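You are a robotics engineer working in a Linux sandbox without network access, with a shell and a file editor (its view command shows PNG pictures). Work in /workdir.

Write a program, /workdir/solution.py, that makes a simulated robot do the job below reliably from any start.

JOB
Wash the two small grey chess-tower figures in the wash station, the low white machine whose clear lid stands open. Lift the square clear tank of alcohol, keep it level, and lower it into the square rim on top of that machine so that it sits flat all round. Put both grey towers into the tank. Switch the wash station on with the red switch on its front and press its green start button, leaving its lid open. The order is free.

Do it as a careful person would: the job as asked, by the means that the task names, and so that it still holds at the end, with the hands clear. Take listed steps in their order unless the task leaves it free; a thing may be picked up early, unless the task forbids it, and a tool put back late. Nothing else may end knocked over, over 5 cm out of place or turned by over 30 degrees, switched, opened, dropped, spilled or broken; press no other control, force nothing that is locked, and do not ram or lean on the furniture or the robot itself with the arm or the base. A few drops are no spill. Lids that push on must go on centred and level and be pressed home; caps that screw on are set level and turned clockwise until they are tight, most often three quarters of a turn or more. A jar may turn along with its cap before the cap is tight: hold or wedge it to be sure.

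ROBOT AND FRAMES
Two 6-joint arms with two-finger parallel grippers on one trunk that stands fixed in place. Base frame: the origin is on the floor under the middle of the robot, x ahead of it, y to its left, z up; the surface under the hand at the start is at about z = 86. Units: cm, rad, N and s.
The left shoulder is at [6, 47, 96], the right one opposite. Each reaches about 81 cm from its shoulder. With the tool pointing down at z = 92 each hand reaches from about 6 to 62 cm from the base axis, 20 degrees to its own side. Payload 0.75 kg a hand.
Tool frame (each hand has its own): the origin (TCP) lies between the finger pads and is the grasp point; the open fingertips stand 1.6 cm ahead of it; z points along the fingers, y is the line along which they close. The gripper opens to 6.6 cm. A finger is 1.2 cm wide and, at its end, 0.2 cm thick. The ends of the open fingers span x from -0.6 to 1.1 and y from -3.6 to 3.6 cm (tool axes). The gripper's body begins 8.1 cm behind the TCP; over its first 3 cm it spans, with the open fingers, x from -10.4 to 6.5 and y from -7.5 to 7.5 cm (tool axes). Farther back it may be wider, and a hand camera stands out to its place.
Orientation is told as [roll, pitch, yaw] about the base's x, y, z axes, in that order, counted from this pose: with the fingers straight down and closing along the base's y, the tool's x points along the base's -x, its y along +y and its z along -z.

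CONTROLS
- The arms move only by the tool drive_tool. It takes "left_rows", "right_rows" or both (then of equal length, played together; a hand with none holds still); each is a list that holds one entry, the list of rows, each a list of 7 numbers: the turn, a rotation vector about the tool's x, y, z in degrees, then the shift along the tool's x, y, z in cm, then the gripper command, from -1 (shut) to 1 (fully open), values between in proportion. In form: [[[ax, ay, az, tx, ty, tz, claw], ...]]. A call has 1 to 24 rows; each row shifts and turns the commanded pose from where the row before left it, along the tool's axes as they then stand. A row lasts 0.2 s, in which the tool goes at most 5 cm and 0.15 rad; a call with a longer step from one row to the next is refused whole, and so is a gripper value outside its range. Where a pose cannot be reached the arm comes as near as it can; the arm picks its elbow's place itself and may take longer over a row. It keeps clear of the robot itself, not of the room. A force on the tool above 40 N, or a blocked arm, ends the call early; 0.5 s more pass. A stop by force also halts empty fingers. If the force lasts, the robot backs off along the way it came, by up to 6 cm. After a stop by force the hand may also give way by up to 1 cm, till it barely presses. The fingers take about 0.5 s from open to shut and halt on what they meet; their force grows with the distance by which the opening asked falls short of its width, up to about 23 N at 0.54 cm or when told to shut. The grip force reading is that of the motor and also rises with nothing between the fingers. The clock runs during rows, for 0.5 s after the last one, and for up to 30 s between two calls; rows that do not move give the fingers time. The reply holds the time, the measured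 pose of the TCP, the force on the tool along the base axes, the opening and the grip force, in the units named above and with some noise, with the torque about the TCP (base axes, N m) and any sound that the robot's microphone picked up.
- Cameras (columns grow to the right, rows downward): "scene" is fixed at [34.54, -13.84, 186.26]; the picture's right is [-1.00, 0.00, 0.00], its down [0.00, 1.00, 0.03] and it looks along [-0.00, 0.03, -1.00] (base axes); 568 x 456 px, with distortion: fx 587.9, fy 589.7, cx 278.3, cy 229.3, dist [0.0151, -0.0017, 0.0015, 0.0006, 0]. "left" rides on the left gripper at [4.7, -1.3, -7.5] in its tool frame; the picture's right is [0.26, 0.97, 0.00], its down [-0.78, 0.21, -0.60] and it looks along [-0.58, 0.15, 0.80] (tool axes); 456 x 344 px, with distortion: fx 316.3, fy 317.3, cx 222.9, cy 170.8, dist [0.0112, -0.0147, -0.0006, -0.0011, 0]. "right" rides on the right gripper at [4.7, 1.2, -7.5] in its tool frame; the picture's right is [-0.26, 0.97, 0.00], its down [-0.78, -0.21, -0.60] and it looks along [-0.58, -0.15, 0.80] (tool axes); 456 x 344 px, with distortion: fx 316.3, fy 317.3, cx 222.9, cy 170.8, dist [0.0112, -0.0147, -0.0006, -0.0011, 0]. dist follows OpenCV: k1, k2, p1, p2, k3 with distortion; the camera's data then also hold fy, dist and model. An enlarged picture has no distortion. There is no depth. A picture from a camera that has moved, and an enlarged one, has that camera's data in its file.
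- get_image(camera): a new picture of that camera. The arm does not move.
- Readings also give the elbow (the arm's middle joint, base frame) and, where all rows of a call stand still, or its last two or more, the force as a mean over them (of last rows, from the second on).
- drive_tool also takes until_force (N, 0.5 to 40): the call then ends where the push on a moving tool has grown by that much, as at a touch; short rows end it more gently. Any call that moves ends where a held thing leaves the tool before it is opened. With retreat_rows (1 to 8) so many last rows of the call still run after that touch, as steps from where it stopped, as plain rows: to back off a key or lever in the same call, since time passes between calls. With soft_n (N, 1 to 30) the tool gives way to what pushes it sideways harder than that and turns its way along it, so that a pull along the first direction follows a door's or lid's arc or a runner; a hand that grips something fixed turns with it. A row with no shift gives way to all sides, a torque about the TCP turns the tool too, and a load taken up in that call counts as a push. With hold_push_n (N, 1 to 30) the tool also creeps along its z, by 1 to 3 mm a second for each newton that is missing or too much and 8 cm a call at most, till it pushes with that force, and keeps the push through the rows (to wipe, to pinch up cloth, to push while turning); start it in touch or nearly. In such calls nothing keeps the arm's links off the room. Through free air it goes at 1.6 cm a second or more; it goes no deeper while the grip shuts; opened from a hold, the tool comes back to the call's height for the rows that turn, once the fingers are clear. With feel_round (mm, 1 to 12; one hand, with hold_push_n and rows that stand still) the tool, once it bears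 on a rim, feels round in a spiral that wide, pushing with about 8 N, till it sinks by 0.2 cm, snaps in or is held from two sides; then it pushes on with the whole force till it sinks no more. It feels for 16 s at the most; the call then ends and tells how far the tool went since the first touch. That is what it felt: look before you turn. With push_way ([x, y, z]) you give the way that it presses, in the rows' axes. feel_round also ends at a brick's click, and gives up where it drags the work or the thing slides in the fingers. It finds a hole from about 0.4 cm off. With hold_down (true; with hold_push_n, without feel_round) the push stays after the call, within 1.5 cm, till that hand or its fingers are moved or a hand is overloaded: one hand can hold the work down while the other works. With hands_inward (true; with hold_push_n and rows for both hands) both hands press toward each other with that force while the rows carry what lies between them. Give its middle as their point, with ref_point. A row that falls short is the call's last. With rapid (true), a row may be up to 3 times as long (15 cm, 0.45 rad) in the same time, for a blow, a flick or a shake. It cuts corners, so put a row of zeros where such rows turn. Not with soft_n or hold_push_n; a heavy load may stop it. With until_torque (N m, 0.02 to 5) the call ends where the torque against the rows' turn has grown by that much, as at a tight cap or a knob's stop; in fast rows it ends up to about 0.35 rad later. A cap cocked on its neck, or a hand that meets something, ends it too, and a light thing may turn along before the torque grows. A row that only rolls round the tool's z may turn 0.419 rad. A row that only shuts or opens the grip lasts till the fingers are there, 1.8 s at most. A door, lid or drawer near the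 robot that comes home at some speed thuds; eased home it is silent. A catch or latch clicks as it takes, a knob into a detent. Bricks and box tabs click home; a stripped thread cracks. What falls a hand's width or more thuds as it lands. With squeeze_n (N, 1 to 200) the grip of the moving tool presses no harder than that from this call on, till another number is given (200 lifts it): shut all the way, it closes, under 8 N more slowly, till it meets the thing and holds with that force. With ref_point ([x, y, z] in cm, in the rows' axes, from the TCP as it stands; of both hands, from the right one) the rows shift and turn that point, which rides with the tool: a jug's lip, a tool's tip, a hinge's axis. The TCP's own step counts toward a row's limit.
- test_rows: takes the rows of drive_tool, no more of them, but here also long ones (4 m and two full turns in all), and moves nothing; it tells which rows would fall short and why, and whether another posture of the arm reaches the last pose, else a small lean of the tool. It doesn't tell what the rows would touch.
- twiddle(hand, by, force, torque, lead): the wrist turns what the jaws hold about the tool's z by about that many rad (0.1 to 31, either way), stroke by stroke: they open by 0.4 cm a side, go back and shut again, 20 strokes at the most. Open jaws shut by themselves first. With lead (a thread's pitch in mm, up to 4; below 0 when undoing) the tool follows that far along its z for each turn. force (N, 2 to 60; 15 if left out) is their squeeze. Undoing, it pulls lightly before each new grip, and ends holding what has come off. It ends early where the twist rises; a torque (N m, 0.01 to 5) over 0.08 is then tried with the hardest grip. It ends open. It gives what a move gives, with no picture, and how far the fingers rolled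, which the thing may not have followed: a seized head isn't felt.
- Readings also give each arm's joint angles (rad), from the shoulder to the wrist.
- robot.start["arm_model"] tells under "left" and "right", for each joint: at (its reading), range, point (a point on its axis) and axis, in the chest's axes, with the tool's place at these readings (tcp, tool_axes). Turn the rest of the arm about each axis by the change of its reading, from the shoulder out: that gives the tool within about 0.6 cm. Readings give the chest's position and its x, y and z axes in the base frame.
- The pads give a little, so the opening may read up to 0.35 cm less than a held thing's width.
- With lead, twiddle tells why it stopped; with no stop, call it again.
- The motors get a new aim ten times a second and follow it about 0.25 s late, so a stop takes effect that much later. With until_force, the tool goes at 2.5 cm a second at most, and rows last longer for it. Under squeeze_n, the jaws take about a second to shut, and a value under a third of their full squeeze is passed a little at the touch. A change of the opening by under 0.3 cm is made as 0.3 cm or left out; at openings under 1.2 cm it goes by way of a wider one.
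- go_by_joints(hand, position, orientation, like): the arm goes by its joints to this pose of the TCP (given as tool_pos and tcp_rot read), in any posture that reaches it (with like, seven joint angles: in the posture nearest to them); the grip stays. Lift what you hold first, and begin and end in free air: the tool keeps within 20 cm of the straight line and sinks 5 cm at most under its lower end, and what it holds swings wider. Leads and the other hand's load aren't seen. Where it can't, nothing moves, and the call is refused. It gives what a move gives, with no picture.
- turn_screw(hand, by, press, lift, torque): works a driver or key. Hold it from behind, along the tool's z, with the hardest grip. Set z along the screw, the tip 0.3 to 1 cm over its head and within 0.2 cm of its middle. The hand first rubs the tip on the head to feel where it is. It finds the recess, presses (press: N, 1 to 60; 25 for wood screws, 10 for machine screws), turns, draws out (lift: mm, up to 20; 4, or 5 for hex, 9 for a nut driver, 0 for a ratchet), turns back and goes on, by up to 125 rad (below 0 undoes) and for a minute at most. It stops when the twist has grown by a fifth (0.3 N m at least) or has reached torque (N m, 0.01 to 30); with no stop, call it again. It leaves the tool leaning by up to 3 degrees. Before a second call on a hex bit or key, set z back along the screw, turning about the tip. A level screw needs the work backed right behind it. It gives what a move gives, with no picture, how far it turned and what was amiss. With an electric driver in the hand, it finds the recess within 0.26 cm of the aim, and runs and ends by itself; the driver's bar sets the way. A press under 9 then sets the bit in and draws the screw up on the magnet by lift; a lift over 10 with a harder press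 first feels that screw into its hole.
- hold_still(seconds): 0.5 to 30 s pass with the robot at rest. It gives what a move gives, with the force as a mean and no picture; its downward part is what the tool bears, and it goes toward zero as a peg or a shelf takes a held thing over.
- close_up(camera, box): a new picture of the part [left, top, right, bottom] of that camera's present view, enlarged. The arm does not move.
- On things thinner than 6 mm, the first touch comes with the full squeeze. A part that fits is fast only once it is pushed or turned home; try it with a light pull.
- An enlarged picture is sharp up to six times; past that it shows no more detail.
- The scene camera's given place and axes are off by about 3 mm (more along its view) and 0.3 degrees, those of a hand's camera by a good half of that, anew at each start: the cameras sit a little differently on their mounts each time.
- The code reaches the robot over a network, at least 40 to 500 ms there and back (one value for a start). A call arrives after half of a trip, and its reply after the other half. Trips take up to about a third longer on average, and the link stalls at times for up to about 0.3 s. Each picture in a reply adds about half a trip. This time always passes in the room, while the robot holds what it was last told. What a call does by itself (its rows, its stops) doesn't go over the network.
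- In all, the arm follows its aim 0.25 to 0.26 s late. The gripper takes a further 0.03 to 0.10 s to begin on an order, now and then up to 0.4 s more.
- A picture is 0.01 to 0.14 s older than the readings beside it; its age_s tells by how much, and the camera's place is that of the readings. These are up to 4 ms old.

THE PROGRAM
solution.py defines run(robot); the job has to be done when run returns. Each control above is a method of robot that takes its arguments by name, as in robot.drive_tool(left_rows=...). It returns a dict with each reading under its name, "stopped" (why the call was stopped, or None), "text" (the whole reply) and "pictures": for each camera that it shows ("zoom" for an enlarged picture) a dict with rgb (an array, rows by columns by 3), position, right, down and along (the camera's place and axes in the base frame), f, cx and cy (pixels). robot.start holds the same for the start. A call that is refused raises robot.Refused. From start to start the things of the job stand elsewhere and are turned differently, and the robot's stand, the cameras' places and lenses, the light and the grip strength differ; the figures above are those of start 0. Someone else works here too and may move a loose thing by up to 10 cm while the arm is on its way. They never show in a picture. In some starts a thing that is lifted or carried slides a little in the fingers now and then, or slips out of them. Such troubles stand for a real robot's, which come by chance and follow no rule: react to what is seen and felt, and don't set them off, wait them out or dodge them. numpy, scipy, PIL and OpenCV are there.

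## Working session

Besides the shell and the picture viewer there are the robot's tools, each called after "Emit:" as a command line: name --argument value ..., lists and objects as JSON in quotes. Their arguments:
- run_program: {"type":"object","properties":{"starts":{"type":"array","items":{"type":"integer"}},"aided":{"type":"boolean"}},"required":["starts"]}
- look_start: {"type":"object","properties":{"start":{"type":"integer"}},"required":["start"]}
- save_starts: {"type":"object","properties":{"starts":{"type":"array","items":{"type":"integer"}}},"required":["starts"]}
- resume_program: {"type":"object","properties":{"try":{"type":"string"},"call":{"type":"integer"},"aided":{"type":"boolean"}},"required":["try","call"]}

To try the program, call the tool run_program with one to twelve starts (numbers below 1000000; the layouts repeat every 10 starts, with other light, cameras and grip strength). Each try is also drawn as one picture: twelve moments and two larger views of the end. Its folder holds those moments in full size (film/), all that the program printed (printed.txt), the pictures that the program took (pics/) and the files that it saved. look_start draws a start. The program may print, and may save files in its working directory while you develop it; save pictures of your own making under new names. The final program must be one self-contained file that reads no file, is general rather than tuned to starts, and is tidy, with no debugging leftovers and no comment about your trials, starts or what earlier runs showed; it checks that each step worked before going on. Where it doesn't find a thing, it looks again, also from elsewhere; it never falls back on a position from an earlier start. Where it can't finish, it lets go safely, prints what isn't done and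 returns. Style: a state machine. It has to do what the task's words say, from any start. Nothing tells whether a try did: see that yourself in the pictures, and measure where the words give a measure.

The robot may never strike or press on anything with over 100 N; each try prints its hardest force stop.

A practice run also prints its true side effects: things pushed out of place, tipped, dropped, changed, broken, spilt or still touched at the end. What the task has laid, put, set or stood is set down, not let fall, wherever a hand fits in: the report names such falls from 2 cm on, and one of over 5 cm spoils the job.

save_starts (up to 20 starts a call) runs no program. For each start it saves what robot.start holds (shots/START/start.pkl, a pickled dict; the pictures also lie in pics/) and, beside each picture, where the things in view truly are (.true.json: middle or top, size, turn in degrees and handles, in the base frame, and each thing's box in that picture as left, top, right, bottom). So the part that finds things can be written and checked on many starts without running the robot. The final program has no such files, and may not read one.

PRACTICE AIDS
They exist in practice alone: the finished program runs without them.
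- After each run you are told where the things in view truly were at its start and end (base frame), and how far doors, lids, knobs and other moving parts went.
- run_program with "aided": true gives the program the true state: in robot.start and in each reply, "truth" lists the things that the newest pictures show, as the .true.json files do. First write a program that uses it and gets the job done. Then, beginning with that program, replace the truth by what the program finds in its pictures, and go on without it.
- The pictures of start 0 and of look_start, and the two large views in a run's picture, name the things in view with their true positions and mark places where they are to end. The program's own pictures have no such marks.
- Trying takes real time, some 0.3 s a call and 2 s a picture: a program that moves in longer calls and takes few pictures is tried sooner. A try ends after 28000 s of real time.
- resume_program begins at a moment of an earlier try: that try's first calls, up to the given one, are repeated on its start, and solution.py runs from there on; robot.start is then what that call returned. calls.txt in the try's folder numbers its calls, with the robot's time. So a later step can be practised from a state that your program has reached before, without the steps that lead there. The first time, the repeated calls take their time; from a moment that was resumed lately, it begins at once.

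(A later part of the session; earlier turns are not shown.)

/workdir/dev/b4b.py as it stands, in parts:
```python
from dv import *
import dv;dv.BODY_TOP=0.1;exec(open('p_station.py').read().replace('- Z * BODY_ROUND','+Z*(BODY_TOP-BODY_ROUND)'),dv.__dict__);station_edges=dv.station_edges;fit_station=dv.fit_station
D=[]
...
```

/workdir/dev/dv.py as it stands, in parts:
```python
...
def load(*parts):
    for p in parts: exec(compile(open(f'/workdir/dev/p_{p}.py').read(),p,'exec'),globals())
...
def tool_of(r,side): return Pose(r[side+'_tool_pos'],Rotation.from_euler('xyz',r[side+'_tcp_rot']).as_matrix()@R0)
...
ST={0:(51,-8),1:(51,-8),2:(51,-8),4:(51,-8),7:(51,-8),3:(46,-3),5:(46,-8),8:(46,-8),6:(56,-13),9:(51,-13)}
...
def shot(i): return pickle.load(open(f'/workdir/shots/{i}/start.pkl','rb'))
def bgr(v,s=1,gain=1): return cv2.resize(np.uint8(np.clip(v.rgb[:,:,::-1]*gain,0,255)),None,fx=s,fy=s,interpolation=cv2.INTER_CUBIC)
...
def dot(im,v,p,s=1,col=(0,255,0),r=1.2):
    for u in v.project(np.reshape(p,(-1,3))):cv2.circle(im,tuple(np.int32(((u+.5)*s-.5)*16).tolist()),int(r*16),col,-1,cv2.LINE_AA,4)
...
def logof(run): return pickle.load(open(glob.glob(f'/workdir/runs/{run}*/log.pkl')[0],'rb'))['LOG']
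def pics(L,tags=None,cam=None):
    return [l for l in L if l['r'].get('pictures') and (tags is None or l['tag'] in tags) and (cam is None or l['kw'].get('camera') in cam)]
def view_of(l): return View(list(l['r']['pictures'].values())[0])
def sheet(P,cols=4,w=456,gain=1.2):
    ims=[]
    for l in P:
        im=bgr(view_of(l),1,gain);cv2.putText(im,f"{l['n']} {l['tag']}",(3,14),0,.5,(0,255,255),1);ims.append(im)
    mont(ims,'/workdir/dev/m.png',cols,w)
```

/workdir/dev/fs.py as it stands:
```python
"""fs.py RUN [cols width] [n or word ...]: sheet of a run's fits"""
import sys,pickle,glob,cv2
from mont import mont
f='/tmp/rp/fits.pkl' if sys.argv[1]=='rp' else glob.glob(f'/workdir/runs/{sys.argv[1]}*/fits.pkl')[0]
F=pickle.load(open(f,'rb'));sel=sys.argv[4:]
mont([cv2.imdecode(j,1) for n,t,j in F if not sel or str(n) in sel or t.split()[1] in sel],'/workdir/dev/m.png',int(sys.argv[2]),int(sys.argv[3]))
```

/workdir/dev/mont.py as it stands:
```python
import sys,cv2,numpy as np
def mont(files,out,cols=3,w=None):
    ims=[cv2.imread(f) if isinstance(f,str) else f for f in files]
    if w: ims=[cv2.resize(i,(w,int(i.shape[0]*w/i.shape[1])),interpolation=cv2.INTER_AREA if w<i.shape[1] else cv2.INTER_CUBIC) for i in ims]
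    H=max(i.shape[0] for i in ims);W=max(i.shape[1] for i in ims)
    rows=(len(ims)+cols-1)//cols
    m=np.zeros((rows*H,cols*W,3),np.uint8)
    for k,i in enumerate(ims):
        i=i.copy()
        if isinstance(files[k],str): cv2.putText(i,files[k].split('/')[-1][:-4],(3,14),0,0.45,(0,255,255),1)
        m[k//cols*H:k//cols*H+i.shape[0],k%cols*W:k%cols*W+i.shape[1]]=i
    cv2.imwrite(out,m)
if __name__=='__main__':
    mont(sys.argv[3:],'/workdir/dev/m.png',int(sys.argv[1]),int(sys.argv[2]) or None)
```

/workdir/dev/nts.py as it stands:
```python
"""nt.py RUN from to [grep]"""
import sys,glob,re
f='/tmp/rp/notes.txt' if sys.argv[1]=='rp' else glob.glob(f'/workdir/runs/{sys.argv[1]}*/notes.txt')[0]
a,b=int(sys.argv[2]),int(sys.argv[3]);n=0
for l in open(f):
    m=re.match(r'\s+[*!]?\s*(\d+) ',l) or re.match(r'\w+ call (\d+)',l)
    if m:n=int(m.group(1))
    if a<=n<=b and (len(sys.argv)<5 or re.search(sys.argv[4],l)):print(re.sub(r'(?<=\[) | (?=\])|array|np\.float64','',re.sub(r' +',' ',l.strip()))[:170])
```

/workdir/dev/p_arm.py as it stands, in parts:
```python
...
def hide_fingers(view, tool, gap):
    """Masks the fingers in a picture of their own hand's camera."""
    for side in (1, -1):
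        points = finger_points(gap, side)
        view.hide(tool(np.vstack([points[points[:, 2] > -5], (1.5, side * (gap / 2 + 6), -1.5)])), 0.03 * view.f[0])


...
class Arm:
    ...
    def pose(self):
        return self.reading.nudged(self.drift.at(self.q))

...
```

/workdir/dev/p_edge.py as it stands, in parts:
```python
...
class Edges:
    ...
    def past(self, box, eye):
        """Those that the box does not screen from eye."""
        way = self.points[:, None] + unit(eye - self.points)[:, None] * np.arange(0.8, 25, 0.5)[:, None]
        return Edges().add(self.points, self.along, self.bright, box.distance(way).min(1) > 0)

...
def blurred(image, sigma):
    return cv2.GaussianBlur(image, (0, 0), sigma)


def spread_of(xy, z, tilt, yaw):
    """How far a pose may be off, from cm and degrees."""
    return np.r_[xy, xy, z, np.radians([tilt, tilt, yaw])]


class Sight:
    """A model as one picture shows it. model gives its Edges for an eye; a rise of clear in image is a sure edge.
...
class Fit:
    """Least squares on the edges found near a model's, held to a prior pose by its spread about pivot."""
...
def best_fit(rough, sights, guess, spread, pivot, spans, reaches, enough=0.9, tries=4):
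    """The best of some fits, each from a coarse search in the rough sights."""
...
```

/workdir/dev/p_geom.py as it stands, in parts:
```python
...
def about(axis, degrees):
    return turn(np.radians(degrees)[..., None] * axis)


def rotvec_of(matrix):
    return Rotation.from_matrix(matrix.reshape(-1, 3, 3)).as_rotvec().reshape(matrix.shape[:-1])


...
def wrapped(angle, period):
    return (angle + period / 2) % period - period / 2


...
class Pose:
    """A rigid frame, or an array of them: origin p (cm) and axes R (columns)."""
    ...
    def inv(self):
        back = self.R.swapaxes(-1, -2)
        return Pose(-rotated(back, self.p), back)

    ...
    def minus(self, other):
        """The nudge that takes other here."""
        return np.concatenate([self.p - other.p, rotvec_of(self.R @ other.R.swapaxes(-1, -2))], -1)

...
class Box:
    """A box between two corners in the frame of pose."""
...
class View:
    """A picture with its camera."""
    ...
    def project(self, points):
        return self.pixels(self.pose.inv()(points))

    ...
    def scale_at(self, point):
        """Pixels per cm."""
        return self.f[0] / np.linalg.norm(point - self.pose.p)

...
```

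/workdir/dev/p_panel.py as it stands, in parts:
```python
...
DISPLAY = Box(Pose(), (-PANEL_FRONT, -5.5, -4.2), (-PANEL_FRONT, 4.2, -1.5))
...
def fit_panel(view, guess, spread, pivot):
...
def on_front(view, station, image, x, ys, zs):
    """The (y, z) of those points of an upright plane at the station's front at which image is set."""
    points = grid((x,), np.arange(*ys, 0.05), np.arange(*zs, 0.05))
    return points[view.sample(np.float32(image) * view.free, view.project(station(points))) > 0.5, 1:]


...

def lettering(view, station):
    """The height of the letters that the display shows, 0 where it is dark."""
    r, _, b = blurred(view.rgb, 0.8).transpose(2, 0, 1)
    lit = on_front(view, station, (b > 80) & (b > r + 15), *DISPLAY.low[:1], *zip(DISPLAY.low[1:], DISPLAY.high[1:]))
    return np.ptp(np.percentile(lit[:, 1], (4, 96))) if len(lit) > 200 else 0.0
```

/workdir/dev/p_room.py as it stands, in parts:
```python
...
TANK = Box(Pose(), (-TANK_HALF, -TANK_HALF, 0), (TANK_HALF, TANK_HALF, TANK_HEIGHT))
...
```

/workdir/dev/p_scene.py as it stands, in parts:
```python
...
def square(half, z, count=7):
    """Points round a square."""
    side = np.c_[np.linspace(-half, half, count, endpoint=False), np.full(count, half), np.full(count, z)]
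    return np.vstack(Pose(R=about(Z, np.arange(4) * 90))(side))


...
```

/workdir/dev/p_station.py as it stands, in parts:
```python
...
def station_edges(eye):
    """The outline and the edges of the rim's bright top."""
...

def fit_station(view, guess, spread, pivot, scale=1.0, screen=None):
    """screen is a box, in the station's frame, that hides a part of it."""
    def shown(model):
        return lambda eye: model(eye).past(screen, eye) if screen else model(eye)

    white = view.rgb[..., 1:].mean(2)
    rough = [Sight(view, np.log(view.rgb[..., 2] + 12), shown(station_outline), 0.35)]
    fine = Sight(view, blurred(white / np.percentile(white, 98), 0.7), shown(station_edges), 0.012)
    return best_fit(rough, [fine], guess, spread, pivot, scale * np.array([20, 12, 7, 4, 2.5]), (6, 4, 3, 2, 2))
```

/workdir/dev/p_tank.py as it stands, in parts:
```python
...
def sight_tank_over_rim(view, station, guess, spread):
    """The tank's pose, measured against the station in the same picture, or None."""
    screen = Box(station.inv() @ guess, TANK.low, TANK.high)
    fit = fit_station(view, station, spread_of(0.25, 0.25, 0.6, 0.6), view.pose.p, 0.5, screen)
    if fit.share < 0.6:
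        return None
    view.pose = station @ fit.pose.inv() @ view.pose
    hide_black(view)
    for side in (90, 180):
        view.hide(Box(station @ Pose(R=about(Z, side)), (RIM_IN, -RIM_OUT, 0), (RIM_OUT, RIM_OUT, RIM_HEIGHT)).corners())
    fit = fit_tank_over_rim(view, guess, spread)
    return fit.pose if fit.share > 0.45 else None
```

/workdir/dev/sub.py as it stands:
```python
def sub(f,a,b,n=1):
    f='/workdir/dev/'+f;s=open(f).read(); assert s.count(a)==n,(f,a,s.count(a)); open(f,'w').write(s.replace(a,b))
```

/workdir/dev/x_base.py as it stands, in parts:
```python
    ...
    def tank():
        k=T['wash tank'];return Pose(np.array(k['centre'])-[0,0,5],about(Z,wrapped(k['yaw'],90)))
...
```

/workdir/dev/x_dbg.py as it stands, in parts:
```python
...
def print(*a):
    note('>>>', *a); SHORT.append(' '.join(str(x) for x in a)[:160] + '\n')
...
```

```bash
cd /workdir/dev && python - <<'EOF'
from dv import *
for run in('009_start0','009_start6','010','011'):
    try:L=logof(run);print(run,[(l.get('n'),l['tag'],l['call'][:3]) for l in pics(L,cam=['scene'])][-14:])
    except Exception as e:print(run,e);continue
L=logof('007_start4');print([(i,l['tag'],list(l['r']['pictures'])) for i,l in enumerate(L) if l['r'].get('pictures')])
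EOF
```

```text
009_start0 [(2, 'park', 'get'), (22, 'tanklift', 'get'), (39, 'tanklift', 'get'), (60, 'tanklift', 'get')]
009_start6 [(2, 'park', 'get'), (21, 'tanklift', 'get'), (39, 'tanklift', 'get'), (60, 'tanklift', 'get')]
010 []
011 [(130, 'tanklook', 'get'), (134, 'tankhover', 'get'), (149, 'tankcarry', 'clo'), (154, 'level', 'clo'), (157, 'ready', 'clo'), (160, 'dip', 'clo'), (163, 'dip', 'clo'), (166, 'push', 'clo'), (169, 'down', 'clo'), (174, 'clear', 'clo'), (198, 'switch', 'clo'), (226, 'end', 'clo'), (231, 'end', 'clo'), (233, 'end', 'clo')]
[(0, 'empty', ['scene']), (1, 'tank', ['zoom']), (2, 'seat', ['zoom']), (3, 'empty', ['left']), (4, 'calib', ['left']), (5, 'empty', ['zoom']), (6, 'calib', ['right']), (7, 'above', ['right']), (8, 'hover', ['right']), (9, 'hover', ['zoom']), (10, 'shut', ['right']), (11, 'shut', ['scene']), (12, 'lift', ['right']), (13, 'lift', ['right']), (14, 'over', ['zoom']), (15, 'over', ['right']), (16, 'over', ['zoom']), (17, 'rand', ['zoom']), (18, 'rand', ['right']), (19, 'rand', ['zoom']), (20, 'rand', ['zoom']), (21, 'rand', ['right']), (22, 'rand', ['zoom']), (23, 'ready', ['zoom']), (24, 'ready', ['right']), (25, 'ready', ['zoom']), (26, 'dip', ['zoom']), (27, 'dip', ['right']), (28, 'dip', ['zoom']), (29, 'dip', ['zoom']), (30, 'dip', ['right']), (31, 'dip', ['zoom']), (32, 'push', ['zoom']), (33, 'push', ['right']), (34, 'push', ['zoom']), (35, 'down', ['zoom']), (36, 'down', ['right']), (37, 'down', ['zoom']), (38, 'open', ['zoom']), (39, 'open', ['right']), (40, 'open', ['zoom']), (41, 'up', ['zoom']), (42, 'up', ['right']), (43, 'up', ['zoom']), (44, 'clear', ['zoom']), (45, 'clear', ['right']), (46, 'clear', ['zoom']), (47, 'clear', ['left'])]
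```

```bash
cd /workdir/dev && python - <<'EOF'
from dv import *
L=logof('011');P=[l for l in pics(L,cam=['scene']) if l['n'] in(149,157,169,174)]
L=logof('007_start4');P+=[dict(L[i],n=i) for i in(14,23)]
sheet(P,3,500,1.0)
EOF
```

```text
(no output)
```

View /workdir/dev/m.png

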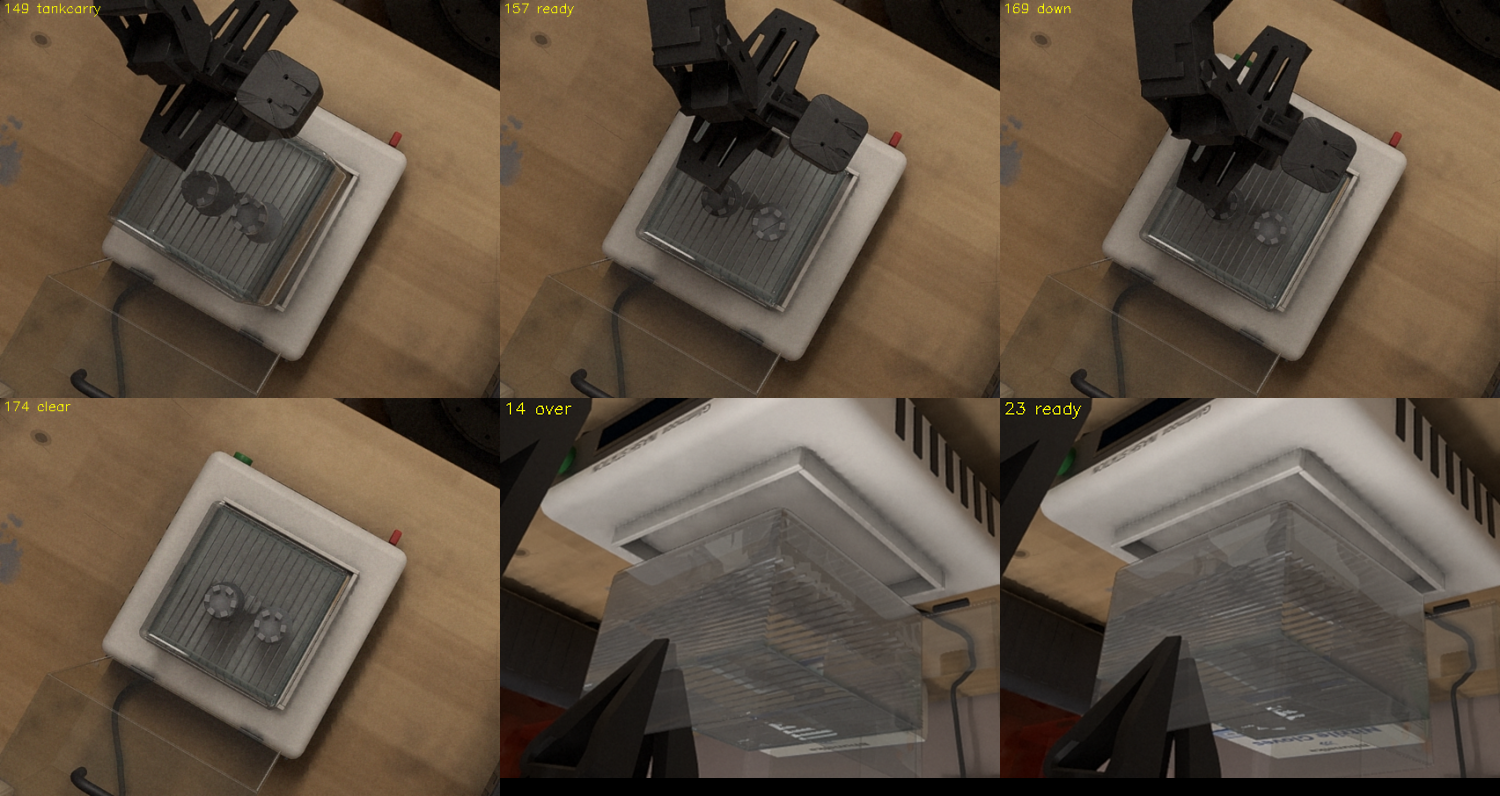

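```bash
cd /workdir/dev && cat > f3.py <<'EOF'
from dv import *
L=logof('011');ims=[]
for l in pics(L,cam=['scene']):
    if l['n'] not in(154,157,174):continue
    v=view_of(l);T={t['name']:t for t in l['r']['truth']};t=T['wash tank'];print(l['n'],t['centre'],t['yaw'],t['tilt'],v.pose.p,v.size,v.f)
    S=Pose([*ST[9],92]);f=fit_station(v,S,spread_of(1,.01,.01,2),S.p,v.scale_at(S.p)/20);print(f.share,f.pose.p);v.pose=S@f.pose.inv()@v.pose
    K=Pose(np.array(t['centre'])-[0,0,5],about(Z,wrapped(t['yaw'],90)))
    im=bgr(v,3,1.3)
    for z,h,c in((10,6.5,(0,255,0)),(7.35,6.33,(255,255,0)),(0,6.5,(0,0,255))):dot(im,v,K(square(h,z,5)),3,c,2)
    u=np.int32(v.project(K(5*Z))*3);ims.append(im[u[1]-380:u[1]+380,u[0]-380:u[0]+380])
mont(ims[1:],'m.png',2,760)
EOF
python f3.py
```

```text
154 [50.9, -13.1, 98.8] -90.0 1 [ 47.56  -3.86 198.65] [568 453] [1321.8 1321.8]
0.6388888888888888 [ 52.18 -13.5   92.  ]
157 [50.8, -13.0, 99.1] -90.0 2 [ 47.56  -3.86 198.65] [568 453] [1321.8 1321.8]
0.6666666666666666 [ 52.18 -13.5   92.  ]
174 [51.2, -12.8, 97.0] -90.0 0 [ 47.56  -3.86 198.65] [568 453] [1321.8 1321.8]
0.6481481481481481 [ 51.76 -13.48  92.  ]
```

View /workdir/dev/m.png

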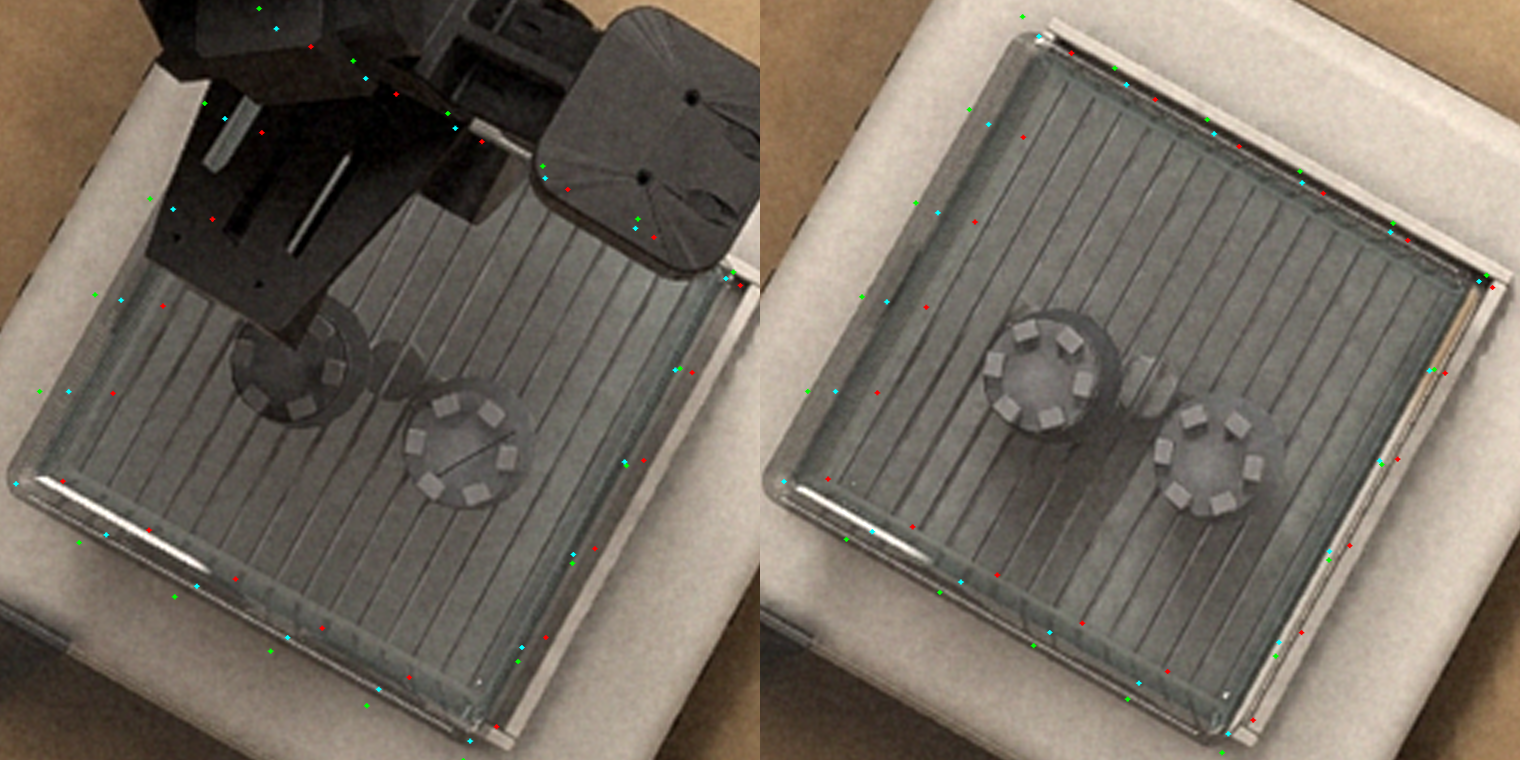

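```bash
cd /workdir/dev && python - <<'EOF'
from dv import *
for d in sorted(glob.glob('/workdir/shots/*'),key=lambda s:int(s.split('/')[-1])):
    i=int(d.split('/')[-1]);v=View(shot(i)['pictures']['scene']);print(i,(v.pose.p-[*ST[i%10],92]).round(0),end=' ')
EOF
cat mkrim.py; python nts.py 013 100 200 | cut -c1-150 | grep -v "^\*" | tail -48
```

```text
0 [-16.  -6.  94.] 1 [  3.  38. 100.] 2 [-28.  38. 102.] 3 [  1. -12.  92.] 4 [-12.  -9.  98.] 5 [ -3.  16. 104.] 6 [  3.  35. 103.] 7 [-2.  8. 91.] 8 [-24.  43. 136.] 9 [ -3.   9. 107.] 10 [-24.  18. 106.] 11 [-2.  5. 97.] 12 [  0. -14. 127.] 13 [ 4. -2. 92.] 14 [-43.  24. 102.] 15 [-42.  37.  99.] 16 [ -1.  14. 106.] 17 [-21.  27. 105.] 18 [-12.  27. 104.] 19 [-22.  29. 107.] from dv import *
out=[]
for run,i in(('007_start4',4),('007_start6',6),('011',9)):
    L=[l for l in logof(run) if l['r'].get('pictures')];S=Pose([*ST[i],92]);C=None
    for l in L:
        cam=l.get('cam') or l['kw']['camera']
        if cam!='left':continue
        k,p=list(l['r']['pictures'].items())[0];v=View(p);T=tool_of(l['last'],'left')
        if k!='zoom' and l['tag']=='empty':
            hide_fingers(v,T,6.6);f=fit_station(v,S,spread_of(.6,.6,3,3),T.p);C=S@f.pose.inv();print(run,f.share)
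        if k=='zoom' and l['tag']!='empty':
            tr={t['name']:t for t in l['r']['truth']};v.pose=C@v.pose
            if 'wash tank' not in tr:continue
            st=tr['wash station'];S1=Pose([*st['centre'][:2],92],about(Z,st['yaw']+90));t=tr['wash tank']
            out.append((run,l['tag'],v,S1,t));print(run,l['tag'],S1.p,S1.yaw,t['centre'],t['yaw'],t['tilt'],t['foot_top_z'])
pickle.dump([(a,b,{**v.__dict__,'pose':(v.pose.p,v.pose.R)},(S.p,S.R),t) for a,b,v,S,t in out],open('rim.pkl','wb'))
mont([bgr(o[2],1,1.3)[::-1,::-1].copy() for o in out[::2]],'m.png',5,380)
>>> seat_tank: the tank is not seen over the rim
recover call 152 t 351.1
152 r reach True at [51.45 -14.28 103.99] miss [0. 0. 0.03] lag [-0.1 -0.2 -1.7] F [-21.1, -15.8, -19.7] gap 0.41 slack 8 clear 3.9
156 r reach True at [40.18 -36.15 96.51] miss [0.22 -0.02 -0.63] lag [-0.4 0.2 -0.2] F [-0.6, 2.1, -0.3] gap 0.41 slack 19 clear -3.1
157 r push True at [40.42 -36.58 94.49] lag [-0.1 -0.2 -0.] F [-13.9, -11.2, -6.0] gap 0.29 slack 17 clear -4.4
158 r set_fingers at [40.46 -36.5 94.52] lag [-0.1 -0.1 0.] F [-9.6, -5.5, -1.7] gap 2.78 slack 17 clear -4.3
159 r push True at [40.72 -32.61 101.47] lag [0.1 -0.2 0.] F [-12.7, -9.4, -4.9] gap 2.78 slack 12 clear 1.9
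160 l travel at [20.07 35.88 112.13] lag [0.1 -0.2 0.2] F [5.0, -6.8, 8.3] gap 6.58 slack 22 clear 6.1
162 r travel at [20.15 -36. 112.15] lag [0.2 0. 0.2] F [5.0, 4.8, 9.1] gap 6.58 slack 22 clear 6.2
survey_tank call 162 t 386.1
163 fit_station 0.91/216 at [51.21 -8.1 91.99] moved [-0. 0. -0.] [-0. 0. -0.]
164 fit_tank 0.95/96 at [46.94 -31.1 85.98] moved [0.34 -0.03 -0.01] [0. 0. -0.9]
165 l travel at [31.43 11.65 106.81] lag [-0.5 0.4 0.] F [-7.3, 13.6, -6.7] gap 6.58 slack 14 clear 6.1
166 fit_station 0.99/163 at [51.25 -8.15 91.96] moved [0.04 -0.05 -0.02] [-0. -0.1 0.]
drift left [0.55 1.01 -0.16] [-0.5 2.7 0.6]
grip_tank call 166 t 391.3
grip [-6.35 0. 6.5] [-0. -0.5 -0.87] seat yaw 89.72149776362325
168 r travel at [40.85 -27.19 99.53] lag [0.2 -0.2 0.2] F [-13.4, -12.2, -5.2] gap 6.58 slack 10 clear 2.8
168 r reach True at [40.85 -27.19 99.53] miss [-0.17 0.22 -0.12] lag [0.2 -0.2 0.2] F [-13.4, -12.2, -5.2] gap 6.58 slack 10 clear 2.8
169 fit_tank 0.69/35 at [46.28 -33.47 86.42] moved [-0.67 -2.38 0.44] [-0.1 0.1 -0.1]
171 r reach True at [39.94 -29.27 99.89] miss [0.08 -0.05 -0.04] lag [0.2 0.3 -0.8] F [13.7, 12.1, 2.2] gap 6.58 slack 12 clear 3.2
172 fit_tank 1.00/33 at [46.46 -36.74 87.06] moved [0.18 -3.28 0.64] [-0.2 0.4 0.2]
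173 r reach True at [40.16 -32.57 100.63] miss [0.07 -0.03 -0.13] lag [0.2 0.3 -0.7] F [15.0, 10.7, 2.3] gap 6.58 slack 13 clear 2.0
174 fit_tank 0.96/28 at [46.42 -36.52 87.03] moved [-0.09 0.2 -0.03] [-0. 0.2 0.6]
178 r reach True at [40.06 -36.52 93.46] miss [0.03 0.06 0.08] lag [0.2 0. 0.4] F [-6.0, -3.8, 1.9] gap 2.78 slack 18 clear -1.9
179 r set_fingers at [40.09 -36.53 93.44] lag [0.2 -0. 0.4] F [-8.8, -5.8, 1.0] gap 0.29 slack 18 clear -1.9
lift_tank call 179 t 415.4
180 r reach False at [39.96 -36.29 95.67] miss [0.13 -0.24 1.77] lag [0. 0.2 -1.5] F [17.1, 10.4, -9.3] gap 0.35 slack 18 clear -3.1
181 r reach True at [39.7 -36.66 99.81] miss [0.39 0.13 0.86] lag [-0.3 0.1 -2.3] F [2.9, 0.7, -22.1] gap 0.41 slack 17 clear -3.7
182 r reach True at [40.32 -36.46 103.71] miss [-0.23 -0.07 0.18] lag [-0. 0.2 -2.6] F [3.0, 1.9, -21.5] gap 0.41 slack 15 clear -3.5
carry_tank call 182 t 424.3
185 r reach True at [51.33 -14.35 103.88] miss [-0.08 -0.1 0.01] lag [-0.1 -0.3 -1.7] F [-18.8, -16.3, -18.6] gap 0.41 slack 8 clear 3.9
seat_tank call 185 t 435.2
186 fit_station 0.46/100 at [51.38 -8.17 91.95] moved [0.17 -0.08 -0.04] [-0. -0. 0.]
187 fit_station 0.43/100 at [51.36 -8.16 91.97] moved [0.15 -0.06 -0.01] [-0.1 0. 0.]
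>>> seat_tank: the tank is not seen over the rim
recover call 187 t 435.2
187 r reach True at [51.33 -14.35 103.88] miss [0. 0. 0.01] lag [-0.1 -0.3 -1.7] F [-18.8, -16.3, -18.6] gap 0.41 slack 8 clear 3.9
191 r reach True at [39.87 -36.64 96.39] miss [0.22 0.11 -0.95] lag [-0.5 -0.1 -0.1] F [-9.4, -7.6, -1.1] gap 0.41 slack 20 clear -3.6
192 r push True at [40.29 -37.03 94.02] lag [-0. -0.4 -0.] F [-14.0, -10.6, -5.5] gap 0.29 slack 18 clear -4.9
193 r set_fingers at [40.33 -36.94 94.03] lag [0. -0.3 -0.] F [-8.6, -5.2, -1.3] gap 2.78 slack 18 clear -4.8
194 r push True at [40.49 -32.82 101.11] lag [0.1 -0.2 0.1] F [-12.2, -8.9, -4.4] gap 2.78 slack 13 clear 1.8
195 l travel at [20.01 35.86 112.13] lag [0. -0.2 0.2] F [4.3, -6.4, 8.3] gap 6.58 slack 22 clear 6.1
197 r travel at [20.15 -35.83 112.09] lag [0.2 0.2 0.1] F [5.0, 5.6, 8.8] gap 6.58 slack 22 clear 6.2
survey_tank call 197 t 470.3
198 fit_station 0.90/216 at [51.21 -8.1 91.99] moved [0. -0. -0.] [-0. 0. 0.]
199 fit_tank 0.82/96 at [46.85 -31.93 85.98] moved [0.24 -0.86 -0.01] [0. 0. -1.7]
200 l travel at [31.61 11.7 107.] lag [-0.3 0.5 0.2] F [-8.1, 11.9, -7.0] gap 6.58 slack 14 clear 6.1
```

```bash
cd /workdir/dev && python nts.py 013 200 400 "panel|slid|letters|switch_on|press_start|click|>>>|station (sw|st|bu)" | tail -32; python fs.py 013 3 456 panel
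```

```text
>>> seat_tank: the tank is not seen over the rim
switch_on call 232 t 557.1
234 fit_panel 0.84/148 at [51.5 -8.3 92.43] moved [0.29 -0.2 0.44] [0.6 -2.1 0.3]
slid -0.049999999999988276
letters 0.0
237 fit_panel 0.79/89 at [51.33 -8.29 92.38] moved [0.12 -0.19 0.4] [-0.4 -1.2 -0.9]
* 251 wash station start button ([39.9, -15.7, 89.1], None, 0, -0.0)
251 fit_panel 0.82/137 at [51.33 -7.99 92.27] moved [0.11 0.11 0.28] [0.5 -1.4 0.2]
slid -0.049999999999988276
letters 0.0
>>> switch_on: the switch is not at ON
switch_on call 252 t 592.5
254 fit_panel 0.84/148 at [51.27 -8.04 92.07] moved [0.06 0.05 0.08] [0.3 -0.5 0.1]
slid 0.050000000000013145
letters 0.0
256 fit_panel 0.77/92 at [51.31 -8.14 92.45] moved [0.1 -0.04 0.47] [-0.4 -1.4 -1.]
269 fit_panel 0.82/135 at [51.23 -8.07 92.16] moved [0.02 0.03 0.17] [0.1 -1. 0.]
slid 1.3000000000000078
letters 1.3499999999999952
press_start call 269 t 619.9
272 fit_panel 0.89/84 at [51.57 -8.06 91.92] moved [0.36 0.03 -0.07] [0. 0.1 -0.4]
! 279 press_start 637.3 None ['heard: click']
283 fit_panel 0.84/147 at [51.24 -8.05 92.01] moved [0.03 0.05 0.02] [0.1 -0.2 0.2]
slid 1.3000000000000078
letters 1.149999999999996
>>> Not done: the tank does not sit in the rim.
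```

View /workdir/dev/m.png

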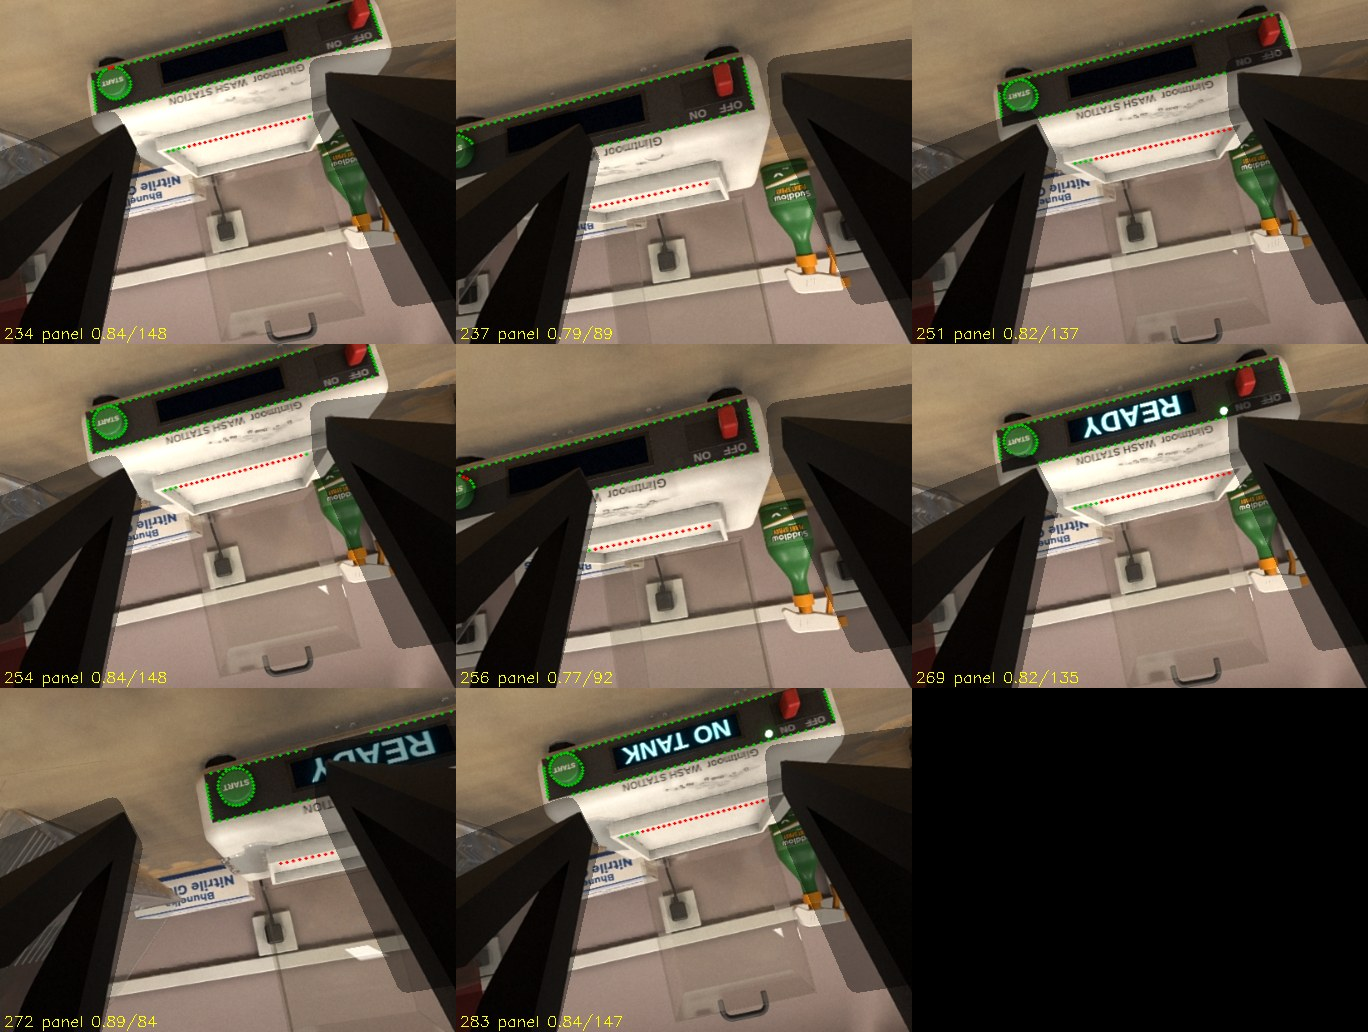

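```bash
cd /workdir/dev && mkdir -p old/ctx6 && cp p_*.py x_dbg.py old/ctx6/ && cat > ed1.py <<'EOF'
from sub import sub
import re
# ---- station: direct refit
sub('p_station.py','''def fit_station(view, guess, spread, pivot, scale=1.0, screen=None):
    """screen is a box, in the station's frame, that hides a part of it."""
    def shown(model):
        return lambda eye: model(eye).past(screen, eye) if screen else model(eye)

    white = view.rgb[..., 1:].mean(2)
    rough = [Sight(view, np.log(view.rgb[..., 2] + 12), shown(station_outline), 0.35)]
    fine = Sight(view, blurred(white / np.percentile(white, 98), 0.7), shown(station_edges), 0.012)
    return best_fit(rough, [fine], guess, spread, pivot, scale * np.array([20, 12, 7, 4, 2.5]), (6, 4, 3, 2, 2))
''','''def whiteness(view):
    white = view.rgb[..., 1:].mean(2)
    return blurred(white / np.percentile(white, 98), 0.7)


def fit_station(view, guess, spread, pivot, scale=1.0):
    rough = [Sight(view, np.log(view.rgb[..., 2] + 12), station_outline, 0.35)]
    fine = [Sight(view, whiteness(view), station_edges, 0.012)]
    return best_fit(rough, fine, guess, spread, pivot, scale * np.array([20, 12, 7, 4, 2.5]), (6, 4, 3, 2, 2))


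def refit_station(view, station, tank):
    """From a camera whose place is nearly known, past the tank."""
    screen = Box(station.inv() @ tank, TANK.low, TANK.high)
    sight = Sight(view, whiteness(view), lambda eye: station_edges(eye).past(screen, eye), 0.008)
    return Fit([sight], station, station, spread_of(0.3, 0.3, 0.6, 0.6), view.pose.p, (10, 7, 4, 3, 3))
''')
sub('p_tank.py','''    screen = Box(station.inv() @ guess, TANK.low, TANK.high)
    fit = fit_station(view, station, spread_of(0.25, 0.25, 0.6, 0.6), view.pose.p, 0.5, screen)
    if fit.share < 0.6:''','''    fit = refit_station(view, station, guess)
    if fit.share < 0.5:''')
# ---- display
sub('p_panel.py','''def lettering(view, station):
    """The height of the letters that the display shows, 0 where it is dark."""''','''def message(view, station):
    """What the display says, told by where its words part. Empty where it is dark."""''')
sub('p_panel.py','''    return np.ptp(np.percentile(lit[:, 1], (4, 96))) if len(lit) > 200 else 0.0
''','''    if len(lit) < 200:
        return ""
    columns, counts = np.unique(-lit[:, 0], return_counts=True)
    columns = columns[counts > 1]
    k = np.diff(columns).argmax()
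    if columns[k + 1] - columns[k] < 0.3:
        return "READY"
    return "NO TANK" if 2 * columns[k] < columns[0] + columns[-1] else "CLOSE LID"
''')
EOF
python ed1.py && cat > f4.py <<'EOF'
from dv import *
import dv
def gaps(view,station):
    r,_,b=blurred(view.rgb,.8).transpose(2,0,1)
    lit=on_front(view,station,(b>80)&(b>r+15),*DISPLAY.low[:1],*zip(DISPLAY.low[1:],DISPLAY.high[1:]))
    if len(lit)<200:return len(lit)
    c,n=np.unique(-lit[:,0],return_counts=True);c=c[n>1];d=np.diff(c);return len(lit),c[0],c[-1],[(round(a,2),round(b,2)) for a,b in zip(c[:-1][d>.06].tolist(),d[d>.06].tolist())]
F=pickle.load(open(glob.glob('/workdir/runs/011*/log.pkl')[0],'rb'))['LOG']
for l in pics(F,cam=['right']):
    if l['n']<195:continue
    v=view_of(l);T=tool_of(l['last'],'right');hide_fingers(v,T,l['last']['right_finger_gap']);S=Pose([*ST[9],92])
    f=fit_panel(v,S,spread_of(1.2,1.2,3,3),T.p);print(l['n'],l['tag'],l['call'],'%.2f'%f.share,message(v,f.pose),gaps(v,f.pose))
L=logof('014');S=Pose([51.21,-8.1,92]);C=None
for l in pics(L,cam=['left']):
    if l['n'] not in(101,114,116,117):continue
    v=view_of(l);T=tool_of(l['last'],'left')
    if l['n']==101:hide_fingers(v,T,6.6);f=fit_station(v,S,spread_of(.8,.8,3.5,3.5),T.p);C=S@f.pose.inv();continue
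    hide_fingers(v,T,6.6);v.pose=C@v.pose;t={t['name']:t for t in l['r']['truth']}['wash tank'];K=Pose(np.array(t['centre'])+[.21,-.1,-5])
    f=refit_station(v,S,K);print(l['n'],f.share,f.visible.sum(),f.pose.minus(S));r=sight_tank_over_rim(v,S,K,spread_of(.5,.5,2,2));print('  ',r and (r(5*Z)-K(5*Z),np.degrees(rotvec_of(r.R))))
EOF
python f4.py
```

```text
197 switch get_image 0.78  110
202 button get_image 0.88  0
205 button get_image 0.84  0
208 button get_image 1.00  0
210 button get_image 0.80  5
212 button get_image 0.80  0
214 button get_image 0.75  0
216 button get_image 1.00  0
218 button get_image 0.80  0
220 button get_image 0.75  0
225 end get_image 0.85  0
228 end get_image 0.73 CLOSE LID (2153, np.float64(-2.4999999999999716), np.float64(3.9500000000000055), [(1.15, 0.45)])
114 1.0 98 [ 0.01  0.04  0.09 -0.    0.    0.  ]
   (array([ 0.42, -0.34, -0.09]), array([ 1.46,  0.77, -0.93]))
116 0.9863013698630136 73 [ 0.08  0.02  0.02  0.   -0.    0.  ]
   (array([ 0.01, -0.1 , -0.08]), array([-1.94,  1.95,  0.08]))
117 0.9859154929577465 71 [ 0.08  0.    0.02  0.   -0.    0.  ]
   (array([ 0.13, -0.08, -0.03]), array([-4.48,  2.77, -0.07]))
```

```bash
cd /workdir/dev && ls ../runs/013*/pics | tail -8; ls ../runs/013*/; cat > f5.py <<'EOF'
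from f4 import gaps
from dv import *
for f in sorted(glob.glob('/workdir/runs/013*/pics/*right.png'))[-4:]:
    d=json.load(open(f[:-4]+'.json'));d['rgb']=cv2.imread(f)[:,:,::-1];v=View(d);S=Pose([51,-8,92])
    fit=fit_panel(v,S,spread_of(1.5,1.5,3,3),v.pose(7*Z));print(f[-14:],fit.share,message(v,fit.pose),gaps(v,fit.pose))
EOF
sed -i 's/^F=pickle/if __name__!="__main__":L=F=[]\nelse:F=pickle/; s/^L=logof(.014.);/L=logof("014") if F else [];/' f4.py; python f5.py
```

```text
293_right.json
293_right.png
307_right.json
307_right.png
310_right.json
310_right.png
321_right.json
321_right.png
calls.txt
film
film.png
fits.pkl
notes.txt
pics
printed.txt
solution.py
/293_right.png 0.6328125  0
/307_right.png 0.84375 READY (2741, np.float64(-2.99999999999997), np.float64(3.6500000000000066), [])
/310_right.png 0.696 CLOSE LID (2055, np.float64(-3.2999999999999687), np.float64(3.500000000000007), [(-2.0, 0.15), (0.75, 0.15), (2.05, 0.55)])
/321_right.png 0.8496732026143791 NO TANK (2486, np.float64(-3.3499999999999694), np.float64(3.9500000000000055), [(-0.95, 0.5)])
```

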